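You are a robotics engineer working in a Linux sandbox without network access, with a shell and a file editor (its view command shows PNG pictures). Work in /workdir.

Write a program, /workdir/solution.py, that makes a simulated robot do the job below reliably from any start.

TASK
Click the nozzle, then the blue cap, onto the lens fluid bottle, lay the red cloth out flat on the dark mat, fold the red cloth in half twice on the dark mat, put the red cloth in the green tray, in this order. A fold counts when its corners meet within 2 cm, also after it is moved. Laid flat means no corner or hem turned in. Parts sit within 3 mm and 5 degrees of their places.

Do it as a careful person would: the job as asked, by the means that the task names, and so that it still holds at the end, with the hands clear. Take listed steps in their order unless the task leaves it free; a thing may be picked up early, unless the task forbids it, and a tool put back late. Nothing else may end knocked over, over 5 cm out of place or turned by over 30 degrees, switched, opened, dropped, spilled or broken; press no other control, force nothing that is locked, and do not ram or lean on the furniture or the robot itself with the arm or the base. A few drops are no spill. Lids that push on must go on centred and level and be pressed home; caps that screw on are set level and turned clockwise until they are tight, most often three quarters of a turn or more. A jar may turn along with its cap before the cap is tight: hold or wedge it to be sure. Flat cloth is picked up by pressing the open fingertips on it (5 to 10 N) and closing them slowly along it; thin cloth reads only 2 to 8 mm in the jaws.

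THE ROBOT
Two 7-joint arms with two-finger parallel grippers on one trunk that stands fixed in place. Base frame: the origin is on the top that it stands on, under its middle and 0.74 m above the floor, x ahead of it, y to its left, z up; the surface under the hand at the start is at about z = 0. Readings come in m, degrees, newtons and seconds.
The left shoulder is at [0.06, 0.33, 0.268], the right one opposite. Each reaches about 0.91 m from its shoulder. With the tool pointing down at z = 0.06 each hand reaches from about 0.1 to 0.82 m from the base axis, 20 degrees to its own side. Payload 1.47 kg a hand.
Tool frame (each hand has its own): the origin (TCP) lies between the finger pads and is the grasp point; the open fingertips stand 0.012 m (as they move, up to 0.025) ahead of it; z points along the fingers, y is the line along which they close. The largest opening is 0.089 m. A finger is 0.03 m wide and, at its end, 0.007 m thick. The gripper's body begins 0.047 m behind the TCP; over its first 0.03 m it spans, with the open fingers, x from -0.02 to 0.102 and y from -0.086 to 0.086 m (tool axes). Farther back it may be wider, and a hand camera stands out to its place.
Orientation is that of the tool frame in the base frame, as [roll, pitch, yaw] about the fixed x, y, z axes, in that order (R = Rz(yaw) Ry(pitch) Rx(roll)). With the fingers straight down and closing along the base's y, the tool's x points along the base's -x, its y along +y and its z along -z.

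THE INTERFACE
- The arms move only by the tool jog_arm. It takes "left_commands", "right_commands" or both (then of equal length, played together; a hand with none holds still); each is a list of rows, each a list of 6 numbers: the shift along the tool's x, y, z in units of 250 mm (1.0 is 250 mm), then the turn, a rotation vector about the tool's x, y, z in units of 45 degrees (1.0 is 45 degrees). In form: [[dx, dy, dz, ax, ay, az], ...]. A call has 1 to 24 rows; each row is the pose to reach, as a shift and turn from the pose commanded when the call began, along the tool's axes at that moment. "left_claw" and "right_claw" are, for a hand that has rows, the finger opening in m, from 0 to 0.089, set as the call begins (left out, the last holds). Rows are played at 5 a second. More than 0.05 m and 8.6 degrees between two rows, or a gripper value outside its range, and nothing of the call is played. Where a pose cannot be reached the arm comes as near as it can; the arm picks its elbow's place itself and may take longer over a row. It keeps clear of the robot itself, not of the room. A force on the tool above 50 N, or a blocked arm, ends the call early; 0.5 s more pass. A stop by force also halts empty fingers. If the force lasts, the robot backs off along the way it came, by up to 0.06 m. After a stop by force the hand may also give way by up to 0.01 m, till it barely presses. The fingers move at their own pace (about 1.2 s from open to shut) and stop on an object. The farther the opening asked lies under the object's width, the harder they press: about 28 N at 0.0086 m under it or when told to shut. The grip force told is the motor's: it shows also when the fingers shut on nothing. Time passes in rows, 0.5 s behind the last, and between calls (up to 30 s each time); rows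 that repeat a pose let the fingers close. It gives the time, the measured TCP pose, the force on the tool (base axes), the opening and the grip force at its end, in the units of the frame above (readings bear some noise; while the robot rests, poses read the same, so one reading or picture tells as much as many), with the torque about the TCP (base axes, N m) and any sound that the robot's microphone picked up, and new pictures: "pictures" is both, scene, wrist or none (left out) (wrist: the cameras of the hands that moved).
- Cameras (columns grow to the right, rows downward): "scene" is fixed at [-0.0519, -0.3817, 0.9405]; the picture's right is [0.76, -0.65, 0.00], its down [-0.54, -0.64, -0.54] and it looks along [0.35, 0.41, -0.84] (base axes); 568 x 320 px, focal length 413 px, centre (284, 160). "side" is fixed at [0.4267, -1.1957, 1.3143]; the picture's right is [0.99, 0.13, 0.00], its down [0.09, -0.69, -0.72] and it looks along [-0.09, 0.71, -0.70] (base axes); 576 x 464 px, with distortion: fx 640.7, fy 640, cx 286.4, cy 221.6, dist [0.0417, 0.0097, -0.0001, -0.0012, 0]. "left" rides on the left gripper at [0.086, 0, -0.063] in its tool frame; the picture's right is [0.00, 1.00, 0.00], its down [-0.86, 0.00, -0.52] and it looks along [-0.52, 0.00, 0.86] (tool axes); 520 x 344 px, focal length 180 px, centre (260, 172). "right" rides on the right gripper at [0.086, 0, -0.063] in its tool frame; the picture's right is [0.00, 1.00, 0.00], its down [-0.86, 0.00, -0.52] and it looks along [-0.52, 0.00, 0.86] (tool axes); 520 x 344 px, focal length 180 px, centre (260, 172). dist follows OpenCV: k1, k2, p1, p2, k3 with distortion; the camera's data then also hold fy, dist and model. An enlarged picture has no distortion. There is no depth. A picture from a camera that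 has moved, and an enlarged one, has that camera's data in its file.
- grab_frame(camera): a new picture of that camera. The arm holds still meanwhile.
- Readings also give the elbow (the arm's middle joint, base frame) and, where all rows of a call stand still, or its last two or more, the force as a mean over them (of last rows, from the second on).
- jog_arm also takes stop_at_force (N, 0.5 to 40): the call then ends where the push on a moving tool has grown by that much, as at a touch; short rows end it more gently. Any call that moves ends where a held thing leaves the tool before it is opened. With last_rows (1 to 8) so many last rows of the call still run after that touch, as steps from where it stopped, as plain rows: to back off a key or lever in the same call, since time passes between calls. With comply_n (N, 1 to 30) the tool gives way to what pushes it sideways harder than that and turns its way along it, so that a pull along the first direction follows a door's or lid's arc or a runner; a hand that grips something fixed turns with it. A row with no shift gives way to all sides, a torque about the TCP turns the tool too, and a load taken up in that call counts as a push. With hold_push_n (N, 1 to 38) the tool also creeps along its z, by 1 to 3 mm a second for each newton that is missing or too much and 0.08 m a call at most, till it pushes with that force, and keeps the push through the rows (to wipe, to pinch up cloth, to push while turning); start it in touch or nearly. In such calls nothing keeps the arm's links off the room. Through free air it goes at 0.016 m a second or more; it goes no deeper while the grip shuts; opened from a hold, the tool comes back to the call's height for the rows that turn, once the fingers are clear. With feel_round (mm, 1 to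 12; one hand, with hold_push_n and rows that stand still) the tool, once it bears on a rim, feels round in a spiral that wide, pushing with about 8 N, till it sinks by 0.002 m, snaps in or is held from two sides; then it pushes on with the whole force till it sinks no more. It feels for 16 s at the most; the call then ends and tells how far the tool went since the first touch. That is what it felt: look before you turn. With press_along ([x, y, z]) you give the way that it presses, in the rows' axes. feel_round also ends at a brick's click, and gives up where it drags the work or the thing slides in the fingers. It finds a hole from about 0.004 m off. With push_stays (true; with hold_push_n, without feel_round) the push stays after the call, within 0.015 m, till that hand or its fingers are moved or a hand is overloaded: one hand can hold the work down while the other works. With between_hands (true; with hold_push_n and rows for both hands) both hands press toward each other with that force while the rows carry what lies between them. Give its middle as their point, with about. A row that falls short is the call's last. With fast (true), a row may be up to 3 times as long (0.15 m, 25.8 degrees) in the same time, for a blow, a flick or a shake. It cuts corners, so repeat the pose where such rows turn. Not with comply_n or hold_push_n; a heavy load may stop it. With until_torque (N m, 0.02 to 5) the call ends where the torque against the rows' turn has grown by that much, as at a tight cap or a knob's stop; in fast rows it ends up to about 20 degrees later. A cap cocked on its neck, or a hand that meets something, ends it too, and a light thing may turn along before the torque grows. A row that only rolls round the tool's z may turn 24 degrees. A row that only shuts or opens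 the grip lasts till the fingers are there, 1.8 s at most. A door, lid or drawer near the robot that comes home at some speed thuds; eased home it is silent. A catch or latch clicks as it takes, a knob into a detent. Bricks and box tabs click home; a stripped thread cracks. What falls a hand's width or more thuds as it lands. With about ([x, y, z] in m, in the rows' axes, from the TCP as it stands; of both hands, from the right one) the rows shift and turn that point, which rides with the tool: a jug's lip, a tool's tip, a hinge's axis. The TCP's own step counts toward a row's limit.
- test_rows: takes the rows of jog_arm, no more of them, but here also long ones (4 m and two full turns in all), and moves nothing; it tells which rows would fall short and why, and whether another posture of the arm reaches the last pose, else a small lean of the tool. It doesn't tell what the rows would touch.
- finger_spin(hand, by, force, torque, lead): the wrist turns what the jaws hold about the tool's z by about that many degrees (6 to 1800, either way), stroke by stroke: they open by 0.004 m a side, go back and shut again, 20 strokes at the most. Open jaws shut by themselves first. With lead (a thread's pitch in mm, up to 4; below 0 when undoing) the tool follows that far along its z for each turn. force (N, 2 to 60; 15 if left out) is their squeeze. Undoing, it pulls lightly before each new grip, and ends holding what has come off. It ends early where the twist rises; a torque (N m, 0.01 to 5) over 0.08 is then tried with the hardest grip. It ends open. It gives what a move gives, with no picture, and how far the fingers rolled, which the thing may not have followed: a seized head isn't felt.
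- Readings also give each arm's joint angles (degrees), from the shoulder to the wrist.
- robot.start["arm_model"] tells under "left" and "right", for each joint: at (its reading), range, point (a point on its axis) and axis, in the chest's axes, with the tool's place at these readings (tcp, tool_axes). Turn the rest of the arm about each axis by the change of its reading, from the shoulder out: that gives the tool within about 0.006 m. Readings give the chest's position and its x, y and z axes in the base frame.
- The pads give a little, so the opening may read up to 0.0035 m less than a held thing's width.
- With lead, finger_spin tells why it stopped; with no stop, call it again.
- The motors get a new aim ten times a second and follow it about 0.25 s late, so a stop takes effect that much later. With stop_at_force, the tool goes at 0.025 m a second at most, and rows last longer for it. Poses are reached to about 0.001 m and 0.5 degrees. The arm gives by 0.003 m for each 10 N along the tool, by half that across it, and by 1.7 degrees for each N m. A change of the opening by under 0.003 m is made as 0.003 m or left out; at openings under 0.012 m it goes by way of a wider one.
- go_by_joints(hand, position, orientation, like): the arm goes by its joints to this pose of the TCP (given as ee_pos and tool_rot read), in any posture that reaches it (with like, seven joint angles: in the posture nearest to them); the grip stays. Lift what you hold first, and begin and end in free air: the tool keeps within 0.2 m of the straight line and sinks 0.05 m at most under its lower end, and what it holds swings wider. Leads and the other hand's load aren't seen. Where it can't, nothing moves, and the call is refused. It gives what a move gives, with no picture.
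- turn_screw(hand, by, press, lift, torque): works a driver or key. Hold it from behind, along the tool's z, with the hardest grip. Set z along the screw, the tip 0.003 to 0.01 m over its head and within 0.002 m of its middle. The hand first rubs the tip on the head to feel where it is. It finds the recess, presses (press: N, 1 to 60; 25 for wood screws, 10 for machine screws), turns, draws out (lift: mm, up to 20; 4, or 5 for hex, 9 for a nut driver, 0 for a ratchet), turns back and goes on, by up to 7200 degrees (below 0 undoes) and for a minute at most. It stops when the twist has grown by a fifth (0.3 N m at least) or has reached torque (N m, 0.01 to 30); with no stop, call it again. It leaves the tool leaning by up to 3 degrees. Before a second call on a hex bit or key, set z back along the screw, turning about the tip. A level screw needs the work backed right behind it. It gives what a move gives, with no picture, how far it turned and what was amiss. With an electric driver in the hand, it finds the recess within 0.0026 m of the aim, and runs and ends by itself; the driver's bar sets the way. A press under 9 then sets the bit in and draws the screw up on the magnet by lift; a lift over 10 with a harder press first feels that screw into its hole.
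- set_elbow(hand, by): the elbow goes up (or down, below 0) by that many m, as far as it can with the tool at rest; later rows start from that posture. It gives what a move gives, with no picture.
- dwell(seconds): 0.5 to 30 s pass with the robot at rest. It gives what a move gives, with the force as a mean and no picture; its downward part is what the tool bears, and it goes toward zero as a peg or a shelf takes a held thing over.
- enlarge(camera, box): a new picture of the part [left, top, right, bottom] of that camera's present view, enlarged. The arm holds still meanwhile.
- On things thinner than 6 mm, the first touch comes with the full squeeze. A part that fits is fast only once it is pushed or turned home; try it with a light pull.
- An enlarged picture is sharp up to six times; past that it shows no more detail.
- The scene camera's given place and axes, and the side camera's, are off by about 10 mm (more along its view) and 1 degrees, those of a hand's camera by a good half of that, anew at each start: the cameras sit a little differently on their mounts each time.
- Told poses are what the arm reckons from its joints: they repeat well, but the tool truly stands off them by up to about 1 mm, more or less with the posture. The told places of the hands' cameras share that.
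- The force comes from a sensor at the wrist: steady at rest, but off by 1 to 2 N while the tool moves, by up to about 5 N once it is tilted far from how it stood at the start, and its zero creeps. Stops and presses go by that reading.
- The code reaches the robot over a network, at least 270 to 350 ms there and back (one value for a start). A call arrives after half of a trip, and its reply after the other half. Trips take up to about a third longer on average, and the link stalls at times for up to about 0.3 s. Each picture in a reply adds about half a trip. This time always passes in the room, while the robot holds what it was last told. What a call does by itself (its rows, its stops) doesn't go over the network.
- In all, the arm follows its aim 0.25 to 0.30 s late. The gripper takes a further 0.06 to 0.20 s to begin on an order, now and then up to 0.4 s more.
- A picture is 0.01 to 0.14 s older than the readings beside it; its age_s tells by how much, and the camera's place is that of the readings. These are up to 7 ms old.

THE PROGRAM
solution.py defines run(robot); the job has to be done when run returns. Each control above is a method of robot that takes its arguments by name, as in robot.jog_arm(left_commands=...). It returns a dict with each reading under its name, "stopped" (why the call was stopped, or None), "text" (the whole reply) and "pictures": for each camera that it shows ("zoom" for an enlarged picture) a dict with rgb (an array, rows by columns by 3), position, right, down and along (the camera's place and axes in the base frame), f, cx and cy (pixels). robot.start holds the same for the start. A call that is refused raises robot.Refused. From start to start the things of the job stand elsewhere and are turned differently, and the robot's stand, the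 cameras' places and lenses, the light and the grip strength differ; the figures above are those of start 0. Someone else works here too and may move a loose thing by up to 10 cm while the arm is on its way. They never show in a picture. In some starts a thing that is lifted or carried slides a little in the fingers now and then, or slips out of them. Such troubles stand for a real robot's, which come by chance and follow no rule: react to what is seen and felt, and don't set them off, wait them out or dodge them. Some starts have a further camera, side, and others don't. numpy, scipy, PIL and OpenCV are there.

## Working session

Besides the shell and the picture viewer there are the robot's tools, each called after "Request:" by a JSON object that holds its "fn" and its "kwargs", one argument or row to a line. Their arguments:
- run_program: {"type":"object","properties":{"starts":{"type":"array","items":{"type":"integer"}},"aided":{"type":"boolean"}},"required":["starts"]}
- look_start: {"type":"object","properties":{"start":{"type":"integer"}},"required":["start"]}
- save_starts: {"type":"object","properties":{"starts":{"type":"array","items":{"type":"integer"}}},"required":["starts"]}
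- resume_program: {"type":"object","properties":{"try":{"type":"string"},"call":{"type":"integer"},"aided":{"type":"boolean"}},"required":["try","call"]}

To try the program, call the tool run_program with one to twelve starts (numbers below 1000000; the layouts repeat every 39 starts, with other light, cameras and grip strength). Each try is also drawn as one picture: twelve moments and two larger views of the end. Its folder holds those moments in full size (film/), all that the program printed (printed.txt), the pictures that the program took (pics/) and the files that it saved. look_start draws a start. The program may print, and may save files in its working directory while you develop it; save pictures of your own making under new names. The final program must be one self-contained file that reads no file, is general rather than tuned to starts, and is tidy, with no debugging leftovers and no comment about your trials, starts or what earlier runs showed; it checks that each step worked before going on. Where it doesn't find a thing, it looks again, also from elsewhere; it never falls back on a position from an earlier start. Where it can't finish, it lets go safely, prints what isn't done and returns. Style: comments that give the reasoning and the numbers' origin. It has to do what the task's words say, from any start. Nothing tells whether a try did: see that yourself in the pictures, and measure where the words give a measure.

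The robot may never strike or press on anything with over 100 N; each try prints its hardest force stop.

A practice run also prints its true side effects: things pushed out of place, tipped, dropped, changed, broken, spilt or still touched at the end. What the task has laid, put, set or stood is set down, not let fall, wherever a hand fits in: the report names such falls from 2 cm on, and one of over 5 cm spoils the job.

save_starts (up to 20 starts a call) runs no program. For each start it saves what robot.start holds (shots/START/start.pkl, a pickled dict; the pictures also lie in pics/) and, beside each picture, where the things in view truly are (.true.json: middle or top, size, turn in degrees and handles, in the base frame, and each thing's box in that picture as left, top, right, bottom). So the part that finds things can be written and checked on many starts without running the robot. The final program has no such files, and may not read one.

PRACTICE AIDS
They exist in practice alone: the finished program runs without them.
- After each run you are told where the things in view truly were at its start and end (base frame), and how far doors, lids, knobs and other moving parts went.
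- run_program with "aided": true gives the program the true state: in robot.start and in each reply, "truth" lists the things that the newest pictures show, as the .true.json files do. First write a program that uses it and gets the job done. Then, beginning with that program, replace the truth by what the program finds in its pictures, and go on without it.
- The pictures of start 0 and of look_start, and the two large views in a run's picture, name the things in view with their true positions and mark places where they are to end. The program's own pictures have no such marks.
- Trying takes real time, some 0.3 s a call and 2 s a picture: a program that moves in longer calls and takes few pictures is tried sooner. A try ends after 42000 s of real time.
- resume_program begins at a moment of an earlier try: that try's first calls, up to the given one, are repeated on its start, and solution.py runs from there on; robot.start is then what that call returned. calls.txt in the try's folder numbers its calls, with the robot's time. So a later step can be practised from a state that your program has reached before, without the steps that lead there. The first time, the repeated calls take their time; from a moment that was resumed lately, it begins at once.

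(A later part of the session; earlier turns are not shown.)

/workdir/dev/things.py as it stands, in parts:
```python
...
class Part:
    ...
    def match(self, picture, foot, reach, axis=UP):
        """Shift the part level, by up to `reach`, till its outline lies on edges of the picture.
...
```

```bash
cd /workdir && cat dev/hooks.py dev/r29.py dev/res2.py dev/r28.py build.sh
```

```text
# dev hooks (work with and without truth)
class Var:
    def __init__(s): s.rng=np.random.default_rng(0); s.now={}; s.k={}
    def pick(s,name,opts):
        v=opts[int(s.rng.integers(len(opts)))]; s.now[name]=v; LOG('PICK',name,v); return v
    def turn(s,name,opts):
        k=s.k[name]=s.k.get(name,s.seed)+1; s.now[name]=opts[k%len(opts)]; LOG('PICK',name,s.now[name]); OUT.append('<%s>'%'ABCDEFGH'[k%len(opts)]); return s.now[name]
V=Var(); DATA=[]; COUNT=[0]; OUT=[]; ORDER=[None,0,None]; PEEK=[0]; LASTFLAT=[0]
def spread_of(C): return max(dist(a,b) for a in C for b in C)
def aided(b): return 'red cloth' in b.robot.truth
def skip_assembly(b):
    V.seed=SEEDS.get(variant(b.robot),variant(b.robot)); V.rng=np.random.default_rng(variant(b.robot)); LOG('VARIANT',variant(b.robot))
    if ASSEMBLE or not aided(b): return False
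    b.room.things['bottle']=np.array(b.robot.truth['lens fluid bottle']['centre'][:2]); return True
def again(b): return aided(b) and b.reading['time']<AGAIN_UNTIL
def finish(b): pickle.dump(DATA,open('data.pkl','wb')); print(*OUT,'t%.0f'%b.reading['time'])
def result(w,sh,tag):
    if tag=='flat': OUT.append('| flat%d'%(COUNT[0]-LASTFLAT[0])); LOG('STAGE flat'); return
    LASTFLAT[0]=COUNT[0]; ok=sh.is_strip() if tag=='strip' else sh.is_strip(0.004) if tag=='again' else sh.is_packet(); sp=-1
    if aided(w.bench): D=sorted(dist(sh.C[i],sh.C[j]) for i in range(4) for j in range(i)); sp=1000*(D[1] if tag in('strip','again') else D[-1])
    LOG('STAGE',tag,'spread %.0f'%sp,ok,'box',(sh.box*1000).round(1),'miss %.1f'%(1000*sh.missing.max())); OUT.append('%s%.0f%s'%(tag[0].upper(),sp,'' if ok else '!'))
def label(w,sh,pic,hand,tag):
    b=w.bench; COUNT[0]+=1; t=b.robot.truth.get('red cloth') or dict(own_corners=np.zeros((4,3)),lies_open=0,top_z=0); C=np.array(t['own_corners'])
    for tip in sh.tips:
        d=np.linalg.norm(C[:,:2]-tip.xy,axis=1); tip.k=int(np.argmin(d)) if d.min()<0.011 else None
    LOG('LOOK',COUNT[0],tag,'call',b.robot.n,'t',b.reading['time'],'area %.3f'%(sh.area/SIDE**2),'open',t['lies_open'],'top',t['top_z'],'sides',(sh.sides*1000).round(),'miss',(sh.missing*1000).round(),'d',[round(dist(C[i],C[j])*1000) for i,j in ((0,1),(1,2),(2,3),(3,0),(0,2),(1,3))],[(tp.k,round(tp.angle)) for tp in sh.tips],'hems',(sh.hems*1000).round())
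    DATA.append(dict(tag=tag,n=COUNT[0],pic=pic.data,mount=b.mounts[hand],truth=t,mid=sh.middle))
    im=np.ascontiguousarray(np.clip(sh.plan.rgb,0,255).astype(np.uint8)[::-1,:,::-1]); w=V; w.im=im; w.plan=sh.plan; w.name=f'v_{COUNT[0]:02d}{tag}.jpg'; sh.C=C
    for q in C: x,y=sh.plan.cell(q[:2]).astype(int); cv2.circle(im,(x,len(im)-1-y),3,(0,255,255),-1)
    cv2.putText(im,'%.2f'%(t['lies_open'] or sh.area/.296**2),(420,40),0,1.1,(255,255,255),2); cv2.imwrite(w.name,im)
    if tag=='flat' and b.reading['time']>UNTIL: raise Failed('time')
def mark(w,pts,note=''):
    w=V
    for p in pts: x,y=w.plan.cell(p).astype(int); cv2.circle(w.im,(x,len(w.im)-1-y),8,(255,255,0),2)
    cv2.putText(w.im,note,(10,505),0,1.1,(255,255,255),2); cv2.imwrite(w.name,w.im)
def sort_corners(w,sh,poses):
    if not aided(w.bench): return
    u=heading(bearing(poses)); e=-left_of(u); C=sh.C[:,:2]-midpoint(poses)
    if width(poses)>0.2: ORDER[0]=ORDER[2]=sorted(range(4),key=lambda k:(C[k]@u<0,C[k]@e<0)); ORDER[1]=1   # frontL backL frontR backR
    else: bottom=(ORDER[2][0],ORDER[2][2]); ORDER[0]=sorted(range(4),key=lambda k:(C[k]@e<0,(k not in bottom)==(C[k]@e>0))); ORDER[1]=2
    LOG('OFF before',ORDER[1],'e',(C[ORDER[0]]@e*1000).round().astype(int).tolist(),'u',(C[ORDER[0]]@u*1000).round().astype(int).tolist())
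def offsets(w,tag,way):
    b=w.bench
    if not aided(b): return
    b.note(b.robot.grab_frame(camera='scene')); t=b.robot.truth['red cloth']; C=np.array(t['own_corners'])[ORDER[0]]; P=C[:,:2]-(b.aim['right'].xy if tag[0]=='c' else midpoint(b.aim))
    sp=spread_of(C) if ORDER[1]==2 else max(dist(C[0],C[1]),dist(C[2],C[3]))
    LOG('OFF',tag,ORDER[1],'e',(P@way*1000).round().astype(int).tolist(),'u',(P@left_of(way)*1000).round().astype(int).tolist(),'z',(C[:,2]*1000).round().astype(int).tolist(),'top',t['top_z'],'spread',round(sp*1000))
def peek(w,tag,hand='right'):
    b=w.bench
    if not aided(b): return
    pic=b.picture(hand); pose=b.measured(hand)
    box=pose.p+np.array(list(itertools.product((0.015,),(-0.055,0.055),(-0.012,0.075))))@pose.R.T
    z=b.close_up(hand,pic,box,0); PEEK[0]+=1; cv2.imwrite(f'p_{PEEK[0]:03d}_{tag}.jpg',z.rgb[:,:,::-1])
    DATA.append(dict(tag='peek_'+tag,n=PEEK[0],pic=z.data,mount=b.mounts[hand],truth=b.robot.truth['red cloth'],pose=(pose.p,pose.R)))
SEEDS={}; ASSEMBLE=False; AGAIN_UNTIL=0; UNTIL=1e9

LAYS={'A':((0.235,0.165,0),(0.225,0.135,0),(0.16,0.115,0),(0.065,0.03,1),(0.022,0.003,1)),
      'B':((0.235,0.165,1),(0.225,0.13,1),(0.16,0.11,1),(0.065,0.03,1),(0.022,0.003,1)),
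      'C':((0.235,0.165,1.6),(0.225,0.125,1.6),(0.16,0.105,1.6),(0.065,0.03,1.35),(0.022,0.003,1)),
      'D':((0.26,0.165,1),(0.25,0.128,1),(0.15,0.118,1),(0.065,0.03,1),(0.022,0.003,1)),
      'E':((0.235,0.165,0),(0.225,0.135,0),(0.16,0.12,0),(0.145,0.11,1.6),(0.065,0.03,1.35),(0.022,0.003,1))}
TRIALS=''; V.now['lay']='B'
def lay_variant(th):
    L=LAYS['A' if th<0.01 else V.now['lay']]; return [(a,h+th*(k>=len(L)-2),t) for k,(a,h,t) in enumerate(L)]
def trial_lays(fo,poses,ridge,end,th,tilt,hang0):
    b=fo.bench
    if not (TRIALS and aided(b) and ORDER[1]==2): return hang0
    way=heading(ridge-90); keep=V.now['lay']; fo.carry(hang0,speed=0.1,turn=25,rest=2); k=V.seed%len(TRIALS)
    for name in TRIALS[k:]+TRIALS[:k]:
        V.now['lay']=name; hang,lay,brush=fo.fold_path(poses,ridge,end,th,tilt); room=fo.path_room(lay)
        if room<0 or not b.can_go(by_hand(lay)): LOG('LAY',name,'no room %.3f'%room); continue
        fo.carry(lay[:1],speed=0.1,turn=25,rest=3); offsets(fo,'h'+name,way); fo.carry(lay[1:],speed=0.12,turn=30,rest=1); offsets(fo,'l'+name,way)
        fo.carry([carried(hang[-1],end-way*0.05,0.11),carried(hang[-1],end-way*0.08,0.20),hang[-1]],speed=0.12,turn=30,rest=2)
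    V.now['lay']=keep; return hang0[-1:]
def probe_data(fo,shape,depths):
    b=fo.bench
    for corner in fo.loose:
        d=unit(corner-shape.middle); k=int(np.argmin(np.linalg.norm(shape.corners-corner,axis=1)))
        e,u=unit(shape.corners[k]-shape.corners[k-1]),unit(shape.corners[k]-shape.corners[(k+1)%4]); d=unit(e+u)
        near=shape.line[np.linalg.norm(shape.line-corner,axis=1)<0.06]; tip=np.linalg.solve(np.array([e,u]),[(near@e).max(),(near@u).max()])
        C=sorted(shape.C,key=lambda q:dist(q[:2],tip))[:4//len(fo.loose)]
        opts=[]
        for hand,flip in itertools.product(HANDS,(90,-90)):
            P=[by_fingertips(hand,tip-d*(c/1414-0.007),azimuth(d)+flip) for c in depths]
            opts.append((min(min(fo.grip_room({hand:p}) for p in P),0.01)-10*strain({hand:P[0]}),hand,P))
        room,hand,P=max(opts,key=lambda o:o[0])
        if room<-0.003: LOG('PROBE no room'); continue
        fo.hover({hand:P[0]}); b.move({hand:P[0].but(z=0.045)},claw=0.0,rest=3); out=[]
        for c,p in zip(depths,P):
            b.move({hand:p.but(z=0.04)},speed=0.08,rest=1); b.touch(hand,p); r=[c]
            for F in (0,3,8):
                b.stay([hand],4,**(dict(hold_push_n=F) if F else {})); r+=[float(round(b.measured(hand).z*1000,1)),float(round(b.force(hand)[2],1))]
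            out.append(tuple(r)); b.shift([hand],up=0.016,speed=0.08)
        LOG('PROBE',hand,'lean',P[0].lean.round(),'in',[(round(1000*(tip-q[:2])@e),round(1000*(tip-q[:2])@u)) for q in C],'z',out); fo.withdraw([hand])
def redo(b): return False
def corners(b): b.note(b.robot.grab_frame(camera='scene')); return np.array(b.robot.truth['red cloth']['own_corners'])[ORDER[0]]
RESUME='051_start10'
def lift_off(b,hands,by):
    goals={h:b.measured(h).z+by for h in hands}
    for _ in range(2):
        b.move({h:b.aim[h].but(z=b.aim[h].z+goals[h]-b.measured(h).z+0.0005*max(b.force(h)[2]-1,0)) for h in hands},rest=1)
    for h in hands: b.aim[h]=b.measured(h); b.pushed.discard(h)
def st(fo,tag,pk=False):
    b=fo.bench; C=corners(b); d=((C-fo.C0)[:,:2]@fo.e*1000*np.array([-1,-1,1,1])).round().astype(int).tolist()
    LOG('ST %-6s z%.1f F%.0f w %.0f %.0f g%.0f'%(tag,b.measured('right').z*1000,b.force('right')[2],b.opening('left')*1e4,b.opening('right')*1e4,b.reading['right_grasp_force']),'inner',d[0]+d[3],'outer',d[1]+d[2],d)
    if pk: peek(fo,tag)
def attempt(fo,P,op=0.045,F=7,mid=0.02,h=0.002,pk=False,hands=HANDS,hi=0):
    b=fo.bench; LOG('ST ----',op,F,mid,h); P={k:P[k] for k in hands}
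    fo.set_on(P,op); b.stay(hands,3,hold_push_n=F); fo.draw_in(P,F,2 if h else 3,op,mid if h else 0.0055); st(fo,'drawn',pk); z={k:b.measured(k).z for k in hands}
    if h: lift_off(b,hands,h); st(fo,'free',pk)
    b.stay(hands,claw=0.0); st(fo,'shut',pk); b.shift(hands,up=0.02,speed=0.1,rest=1); st(fo,'up',pk)
    OUT.append('%.0f/%.0f'%(b.opening('left')*1e4,b.opening('right')*1e4))
    if hi: b.shift(hands,up=hi,speed=0.1,rest=2); st(fo,'high',pk)
    b.move({k:b.aim[k].but(z=z[k]+0.002) for k in hands},speed=0.1,rest=1); b.stay(hands,2,claw=0.03); b.shift(hands,up=0.02,speed=0.1,rest=1); st(fo,'let',pk)
def grips(fo,shape,closed,share,inset):
    line=fo.strip_line; fo.strip_line=lambda s,c: line(s,c,share); room,P=fo.strip_grips(shape,closed,inset); del fo.strip_line; LOG('ST room %.3f'%room,'flip',round(wrap(P['right'].yaw-bearing(P)))); return P
def experiment(fo,closed,s):
    b=fo.bench; shape=fo.view(tag='strip'); room,poses=fo.strip_grips(shape,closed); fo.e=heading(bearing(poses)-90)
    ORDER[2]=sorted(range(4),key=lambda k:((shape.C[k,:2]-midpoint(poses))@fo.e<0,shape.C[k,2])); sort_corners(fo,shape,poses)
    for share,inset,tries in s['at']:
        P=grips(fo,shape,closed,share,inset); fo.hover(P) if share==s['at'][0][0] else b.move({h:p.but(z=0.06) for h,p in P.items()}); fo.C0=corners(b)
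        for t in tries: attempt(fo,P,**t)
import glob,os,re
def resume(robot):
    run='/workdir/runs/'+RESUME; log=open(run+'/log.txt').read()
    b=Bench(Spy(robot)); r=b.room
    l=[l for l in log.split('\n') if l.startswith('CALIB')][-1]; b.mounts=eval(l[l.index('{'):],{'array':np.array}); mid=np.array(re.findall(r'\[([^\]]*)\]',l)[0].split(),float); r.mat=Rectangle(mid,0,(.45,.5))
    l=[l for l in log.split('\n') if l.startswith('TRAY')][0]; r.tray=Rectangle(np.array(re.findall(r'\[([^\]]*)\]',l)[0].split(),float),float(l.split(']')[1].split()[0]),(.222,.222))
    b.note(b.robot.grab_frame(camera='scene')); T=b.robot.truth; s=int(run.split('start')[-1])%39
    for f in glob.glob(f'/workdir/shots/{s}/pics/*.true.json'):
        for q in json.load(open(f))['things']: T.setdefault(q['name'],q)
    r.things['bottle']=np.array(T['lens fluid bottle']['centre'][:2]); r.things['cloth']=np.array(T['red cloth']['centre'][:2])
    b.parking['left']=Pose((0.26,max(0.48,mid[1]+0.36)),0.28,10); V.seed=0
    f=[l for l in log.split('\n') if l.startswith('FOLD1')]
    return b,heading(float(f[0].split()[1])-90)
def pop():
    L=[l for l in open('/workdir/queue.txt') if l.strip()]; open('/workdir/queue.txt','w').writelines(L[1:]); return eval('dict(%s)'%L[0]),L[0].strip()
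def run(robot):
    b,closed=resume(robot); spec,text=pop(); LOG('SPEC',text); print(text); fo=Folder(b)
    try: experiment(fo,closed,spec)
    except Exception: LOG("EXC", traceback.format_exc()); print("BUG")
    finish(b)
TRIALS='ABCDE'; UNTIL=1200; CYCLE=[0]
def redo(b): return V.seed%2==1 and b.reading['time']<950
_take=Folder.take_ridge
def take_ridge(fo,poses,least):
    if ORDER[1]!=2: return _take(fo,poses,least)
    b=fo.bench; shape,closed=V.strip; G={}; CYCLE[0]+=1
    for inset in (0.005,0.013,0.025):
        room,p=fo.strip_grips(shape,closed,inset)
        if room>-0.001 and abs(p['right'].yaw-poses['right'].yaw)<5: G[inset]=p
    G[0.013]=dict(poses); fo.hover(poses); e=heading(bearing(poses)-90); first=9 if CYCLE[0]==1 and b.reading['time']<900 else 0
    for k in range(16):
        mode=str(V.rng.choice(['pre','nip','soft','low','slow'])); op=float(V.rng.choice([0.041,0.045])); inset=float(V.rng.choice(list(G))); P=G[inset]; C0=corners(b)
        fo.set_on(P,op)
        if mode=='nip': b.stay(HANDS,2,hold_push_n=6,claw=0.0055)
        elif mode=='soft':
            b.stay(HANDS,3,hold_push_n=7); fo.draw_in(P,7,2,op,0.026); b.stay(HANDS,6,hold_push_n=1.5); b.stay(HANDS,2,hold_push_n=1.5,claw=0.0055)
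        else:
            F,n={'pre':(7,3),'low':(2.5,3),'slow':(4.5,6)}[mode]; b.stay(HANDS,3,hold_push_n=F); fo.draw_in(P,F,n,op)
        w0,g0,f0=b.opening('right'),b.reading['right_grasp_force'],b.force('right')[2]
        fo.shut(HANDS); w=[b.opening(h) for h in HANDS]; C=corners(b)
        d=((C-C0)[:,:2]@e*1000*np.array([-1,-1,1,1])).round().astype(int).tolist(); o=(C0[:,:2]@e*1000)
        LOG('TRY %d %s op %.0f in %.0f ridge %.0f w %.0f %.0f g %.0f | w0 %.0f g0 %.0f f0 %.1f'%(k,mode,op*1000,inset*1000,fo.room.ridge*1e4,w[0]*1e4,w[1]*1e4,b.reading['right_grasp_force'],w0*1e4,g0,f0),'drawn',d,'before %.0f %.0f len %.0f %.0f'%(o[1]-o[0],o[3]-o[2],o[0]-o[3],o[1]-o[2]),'mid %.1f %.1f'%(((C0[0,:2]+C0[3,:2])/2-P['right'].xy)@e*1000,((C0[1,:2]+C0[2,:2])/2-P['right'].xy)@e*1000))
        if k>=first and 0.0008<w[0]<0.006 and 1.2*fo.room.ridge*(k<15)<=w[1]<0.006:
            OUT.append('w%.0f@%d'%(w[1]*1e4,k)); poses.update(P); return True
        fo.let_out(HANDS,opening=0.047)
    fo.withdraw(HANDS); return False
Folder.take_ridge=take_ridge
#!/bin/sh
# ./build.sh rNN  -> dev build;  ./build.sh clean -> final build
cd /workdir; f=""; for p in motion vision space clothsee things bench assemble cloth flatten fold main; do f="$f dev/$p.py"; done
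if [ "$1" = clean ]; then cat $f | grep -v '#DEV' | sed -e 's/view(tag=[^)]*)/view()/' -e 's/def view(self, tag="")/def view(self)/' > solution.py; python3 tools/names.py solution.py all
else for p in devtools aid3 hooks "$@"; do f="$f dev/$p.py"; done; cat $f > solution.py; python3 tools/names.py solution.py; fi
python3 -m py_compile solution.py
```

```bash
cd /workdir && cat > tools/tent.py <<'E'
import glob,re,sys
for f in sorted(glob.glob('runs/0[456]*_start*/log.txt')):
    w=None; cur={}
    for l in open(f):
        if l.startswith('PINCH'):
            m=re.findall(r"\('(\w+)', ([\d.e-]+)",l); w={k:float(v) for k,v in m}
        m=re.match(r'OFF (\w+) 2 e (\[.*?\]) u (\[.*?\])(?: z (\[.*?\]) top ([\d.]+) spread (\d+))?',l)
        if m:
            if m[1]=='before': cur={}
            cur[m[1]]=(eval(m[2]),eval(m[3]),eval(m[4] or '0'),m[6])
            if m[1]=='tent': cur['w']=w
            if m[1]=='released' and 'tent' in cur and 'hung' in cur and 'before' in cur:
                b,t,h=cur['before'][0],cur['tent'][0],cur['hung'][2]
                print(f[5:17].split('/')[0].ljust(12),'w%3.0f'%(cur['w'].get('right',0)*1e4),'before lag %3d %3d'%(b[0]-b[1],b[2]-b[3]),'tent lag %3d %3d'%(t[0]-t[1],t[2]-t[3]),'asym %3d'%(t[1]+t[2]),'hung lag %3d %3d'%(h[1]-h[0],h[2]-h[3]),'final',cur['released'][3])
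E
python3 tools/tent.py | sort -k2,3 | awk '{print}' | head -90; sed -n '/def pinch_strip/,/def fold_again/p' dev/fold_v6.py | head -60
```

```text
051_start1   w 12 before lag  22  21 tent lag  -5  19 asym -53 hung lag  -5  12 final 98
049_start9   w 13 before lag   2  -3 tent lag   4  -3 asym -11 hung lag  32  29 final 72
049_start2   w 15 before lag  20  -6 tent lag  35  -8 asym -35 hung lag  59  32 final 72
051_start2   w 15 before lag  19   7 tent lag  18   9 asym   8 hung lag  50  55 final 93
051_start3   w 15 before lag  14   3 tent lag  10   0 asym  -9 hung lag  11  29 final 56
051_start7   w 16 before lag  -1  -2 tent lag   2  -1 asym -100 hung lag   7  14 final 168
049_start1   w 17 before lag -14   7 tent lag -12   4 asym  14 hung lag   2   2 final 43
051_start1   w 17 before lag  -1  -5 tent lag  10   7 asym  -2 hung lag  33  36 final 96
045_start3   w 19 before lag  -2   1 tent lag  -1   0 asym  -4 hung lag   3   0 final 30
048_start1   w 19 before lag  -1   0 tent lag  -1   1 asym  -3 hung lag   2   7 final 10
048_start6   w 20 before lag   1  -3 tent lag   8  -3 asym   5 hung lag  18  -1 final 30
048_start6   w 20 before lag -32  -8 tent lag  10  21 asym  19 hung lag  17  22 final 82
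049_start6   w 20 before lag   1 -13 tent lag  10 -10 asym  -1 hung lag  16   2 final 27
051_start6   w 20 before lag -13  15 tent lag  -6  10 asym   7 hung lag  10  19 final 30
045_start4   w 21 before lag   8  -2 tent lag  13   1 asym   2 hung lag  41  42 final 87
048_start2   w 21 before lag  -2  -3 tent lag   8   8 asym   3 hung lag  12  17 final 29
049_start4   w 21 before lag  -6  10 tent lag  -6  17 asym  17 hung lag   6  31 final 34
047_start3   w 27 before lag   1  18 tent lag   0  20 asym  25 hung lag  -2  44 final 36
045_start7   w 29 before lag  -1   7 tent lag  -1  10 asym  19 hung lag   1  27 final 14
046_start7   w 29 before lag   0   1 tent lag   1   7 asym  -4 hung lag   1  18 final 25
061_start4   w 29 before lag  -3   1 tent lag  -2   2 asym   4 hung lag   2  17 final 14
044_start9   w 32 before lag  -7   6 tent lag  -3   7 asym   6 hung lag   2  10 final 22
045_start6   w 40 before lag   1  -2 tent lag   2   0 asym  -4 hung lag  12   2 final 17
051_start10  w 11 before lag  15  -4 tent lag  12  -2 asym -34 hung lag  49  27 final 100
051_start26  w 12 before lag  18  80 tent lag  14  74 asym  62 hung lag -11  37 final 46
051_start19  w 16 before lag   2   3 tent lag   3   4 asym   3 hung lag   5  12 final 22
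051_start26  w 17 before lag   8  22 tent lag   9  16 asym   5 hung lag   2   7 final 16
045_start11  w 19 before lag  -1  -6 tent lag   3  -5 asym   0 hung lag  50  45 final 84
045_start18  w 19 before lag  -4   4 tent lag  -1   6 asym   5 hung lag  34  45 final 82
045_start19  w 19 before lag  -3   4 tent lag  -1   8 asym   5 hung lag  33  40 final 83
048_start10  w 19 before lag   5   3 tent lag   6   5 asym  -5 hung lag  16  26 final 25
048_start18  w 19 before lag   8  -2 tent lag  15  -2 asym -25 hung lag  17  13 final 35
048_start17  w 20 before lag -14  -5 tent lag  -2  -1 asym  -4 hung lag  42  50 final 115
061_start21  w 20 before lag   8  -1 tent lag  17   7 asym  -2 hung lag  33  39 final 112
045_start12  w 21 before lag   2  -5 tent lag  11  -3 asym   6 hung lag  52  48 final 92
046_start28  w 23 before lag  -3   1 tent lag   0   6 asym  12 hung lag  -1  24 final 22
049_start18  w 24 before lag  15 -16 tent lag  21 -18 asym  -9 hung lag  28 -17 final 38
051_start15  w 24 before lag   0  -1 tent lag   0   1 asym   8 hung lag   6  11 final 24
051_start18  w 24 before lag   0   3 tent lag   2   2 asym  -2 hung lag -19  17 final 22
051_start19  w 24 before lag   5  -3 tent lag   6  -7 asym -28 hung lag  10   5 final 51
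047_start11  w 26 before lag   7  30 tent lag   3  54 asym  53 hung lag  42  94 final 115
049_start10  w 27 before lag  -3   3 tent lag   0  18 asym  20 hung lag   6  39 final 26
051_start15  w 27 before lag   3  -2 tent lag   3   0 asym  -4 hung lag  10   3 final 16
061_start30  w 27 before lag  -5   1 tent lag  -6   6 asym  34 hung lag  -2  15 final 37
046_start25  w 28 before lag  -2   0 tent lag   0   0 asym  -7 hung lag  13   7 final 42
061_start13  w 28 before lag   0  -3 tent lag  -4  15 asym -32 hung lag   2   9 final 73
047_start23  w 29 before lag  -3   3 tent lag  12  -1 asym   0 hung lag  12   0 final 28
061_start20  w 29 before lag  -2  15 tent lag  -6  16 asym   6 hung lag   3  29 final 29
044_start10  w 30 before lag  12   1 tent lag  14  -1 asym  -1 hung lag  23 -15 final 39
046_start26  w 31 before lag   2  -7 tent lag  13  -6 asym   4 hung lag  25  -3 final 38
044_start13  w 32 before lag   0   7 tent lag   0   7 asym  19 hung lag  11   2 final 47
044_start27  w 32 before lag   2   5 tent lag   3   3 asym  -1 hung lag   3   0 final 31
046_start14  w 32 before lag  -2  -7 tent lag  11  -3 asym   7 hung lag  21  -3 final 30
061_start29  w 32 before lag  -1  13 tent lag  -1  13 asym  23 hung lag   9  27 final 30
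045_start22  w 33 before lag   5  -6 tent lag  11  -4 asym -10 hung lag  12   4 final 30
044_start17  w 36 before lag   0   0 tent lag   1   1 asym  -4 hung lag   0   7 final 11
045_start21  w 36 before lag  -2   3 tent lag   1   3 asym   3 hung lag   3   9 final 17
046_start21  w 36 before lag  -4   0 tent lag  -3   1 asym  -2 hung lag   1   9 final 15
047_start19  w 36 before lag   0   5 tent lag   2   3 asym   2 hung lag   4   6 final 15
047_start25  w 36 before lag   2   6 tent lag   2   5 asym   5 hung lag  12  12 final 32
061_start12  w 36 before lag   2  -4 tent lag   3  -1 asym  -3 hung lag   2   9 final 11
061_start28  w 36 before lag   4  -5 tent lag   4  -3 asym  -5 hung lag   5   6 final 9
045_start14  w 40 before lag  -3   3 tent lag  -2   4 asym   1 hung lag  -1   7 final 10
061_start27  w 40 before lag   0   0 tent lag   2   7 asym  22 hung lag   3  30 final 22
061_start28  w 40 before lag  11  -8 tent lag  12  -2 asym -14 hung lag  17  11 final 26
044_start15  w 41 before lag   7  -3 tent lag   7  -3 asym  -8 hung lag   5   1 final 19
044_start20  w 41 before lag   5  -5 tent lag   7  -3 asym -19 hung lag   9   2 final 14
047_start21  w 48 before lag  -3  -1 tent lag  -1   2 asym   2 hung lag   1   8 final 10
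047_start26  w 48 before lag   2   3 tent lag   2   1 asym  -3 hung lag   7   3 final 20
046_start19  w 79 before lag  -6   9 tent lag  11  14 asym  -3 hung lag  28  26 final 171
046_start11  w102 before lag -10   7 tent lag  -2   9 asym  12 hung lag  15  39 final 75
040_start157 w  0 before lag  -2   8 tent lag  -1  19 asym  16 hung lag  27  47 final 75
041_start157 w  0 before lag  -2   8 tent lag  -2   9 asym   4 hung lag   2   9 final 15
042_start157 w  0 before lag  -2   8 tent lag   3  17 asym  15 hung lag   0   0 final 51
043_start157 w  0 before lag  -2   8 tent lag  -3   8 asym   3 hung lag   2  11 final 16
    def pinch_strip(self, poses, across):
        """Pinch both layers of the strip: the left hand at its closed edge, the right at its open one.

        At the open edge the lower layer would stay behind. So the left hand goes first and pulls its
        ridge lightly, which makes both layers rise alike between the right hand's fingers. These
        gather twice, as one stroke leaves the inner ridge too low to be held.
        """
        bench, right = self.bench, {"right": poses["right"]}
        first, second = V.pick("p2", ((0.012, 0.046), (0.012, 0.046), (0.012, 0.040)))
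        self.hover(poses)
        self.set_on(poses, RIDGE)
        bench.stay(right, 3, hold_push_n=9)
        self.raise_ridge({"left": poses["left"]}, 8, 2)
        for stroke, (start, stop) in enumerate(((RIDGE, first), (second, 0.0055))):
            if stroke:
                bench.move({"right": poses["right"].but(z=FINGERTIP + 0.009)}, rest=1)
                bench.stay(right, 2, claw=start)
                offsets(self, "again", -left_of(across)); peek(self, "again")  #DEV
                bench.touch("right", poses["right"])
                bench.stay(right, 3, hold_push_n=9)
            bench.shift(["left"], up=0.025 + stroke * CELL + FINGERTIP - bench.aim["left"].z, speed=0.05, stop_at_force=2.5)
            bench.shift(["left"], across * 0.015, speed=0.01, stop_at_force=2)
            offsets(self, "seeded", -left_of(across)); peek(self, "seeded")  #DEV
            self.draw_in(right, 9, 3, start, stop)
            offsets(self, "drawn", -left_of(across)); peek(self, "drawn")  #DEV
        bench.stay(right, claw=0.0)
        bench.move({"left": poses["left"].but(z=0.045 + CELL), "right": poses["right"].but(z=0.045)}, speed=0.06, rest=1)
        LOG("PINCH", [(h, bench.opening(h), bench.reading[h + "_grasp_force"]) for h in HANDS])  #DEV

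    @staticmethod
    def closed_side(shape, front):
        return max(range(4), key=lambda side: unit(np.diff(shape.lane(side, 0.5), axis=0)[0]) @ front)

    def tray_path(self, grip, front, length, tilt):
        """Poses that draw a packet, held at its front and so long behind the grip, low over the tray's rim."""
        tray, way = self.room.tray, unit(self.room.tray.middle - grip.xy)
        turn, path = wrap(azimuth(way) - azimuth(front)), []
        for xy in np.linspace(grip.xy, tray.middle + way * (length / 2 - 0.03), 16)[1:]:
            # Lower than 0.08 m the packet snags on the rim and takes the light tray along.
            run, coming = dist(xy, grip.xy), (xy - tray.middle) @ way < 0
            z = min(0.05 + run * 0.6, np.interp(tray.outside(xy), (-0.1, -0.04), (0.05, 0.10)) if coming else 0.05)
            pose = Pose(xy, z, grip.yaw + turn * (1 - np.exp(-run / 0.1)))
            path.append(self.room.off_wall("right", tipped(pose, -way * tilt * min(run / 0.15, 1), z - FINGERTIP)))
        return path[:-1] + [path[-1].but(z=path[-1].z - 0.005)], way

    def to_tray(self, shape, front):
        """Take the packet by the middle of its closed edge and draw it into the tray; returns that way, or None."""
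        bench, hand = self.bench, "right"
        back, edge = shape.lane(self.closed_side(shape, front), 0.5)
        front = unit(edge - back)
        first, last = shape.span(back, edge)
        opening, options = 0.03, []
        for turn, tilt in itertools.product((90, -90), (35, 20, 0)):
            # One finger stands off the cloth and scoops the edge up against the other, which stays where it is.
            pose = astride(hand, back + front * (last - 0.018 + opening / 2), azimuth(front) + turn, -front * 10)
            shut = pose.but(xy=pose.xy - front * (opening - 0.0055) / 2)
            path, way = self.tray_path(shut, front, (shut.xy - back) @ front - first, tilt)
            room = min(self.room.margin({hand: step}) for step in [pose] + path)
            options.append((min(room, 0.003) + room / 100 + tilt / 20000, room, pose, shut, path, way, tilt))
        _, room, pose, shut, path, way, tilt = max(options, key=lambda option: option[0])
```

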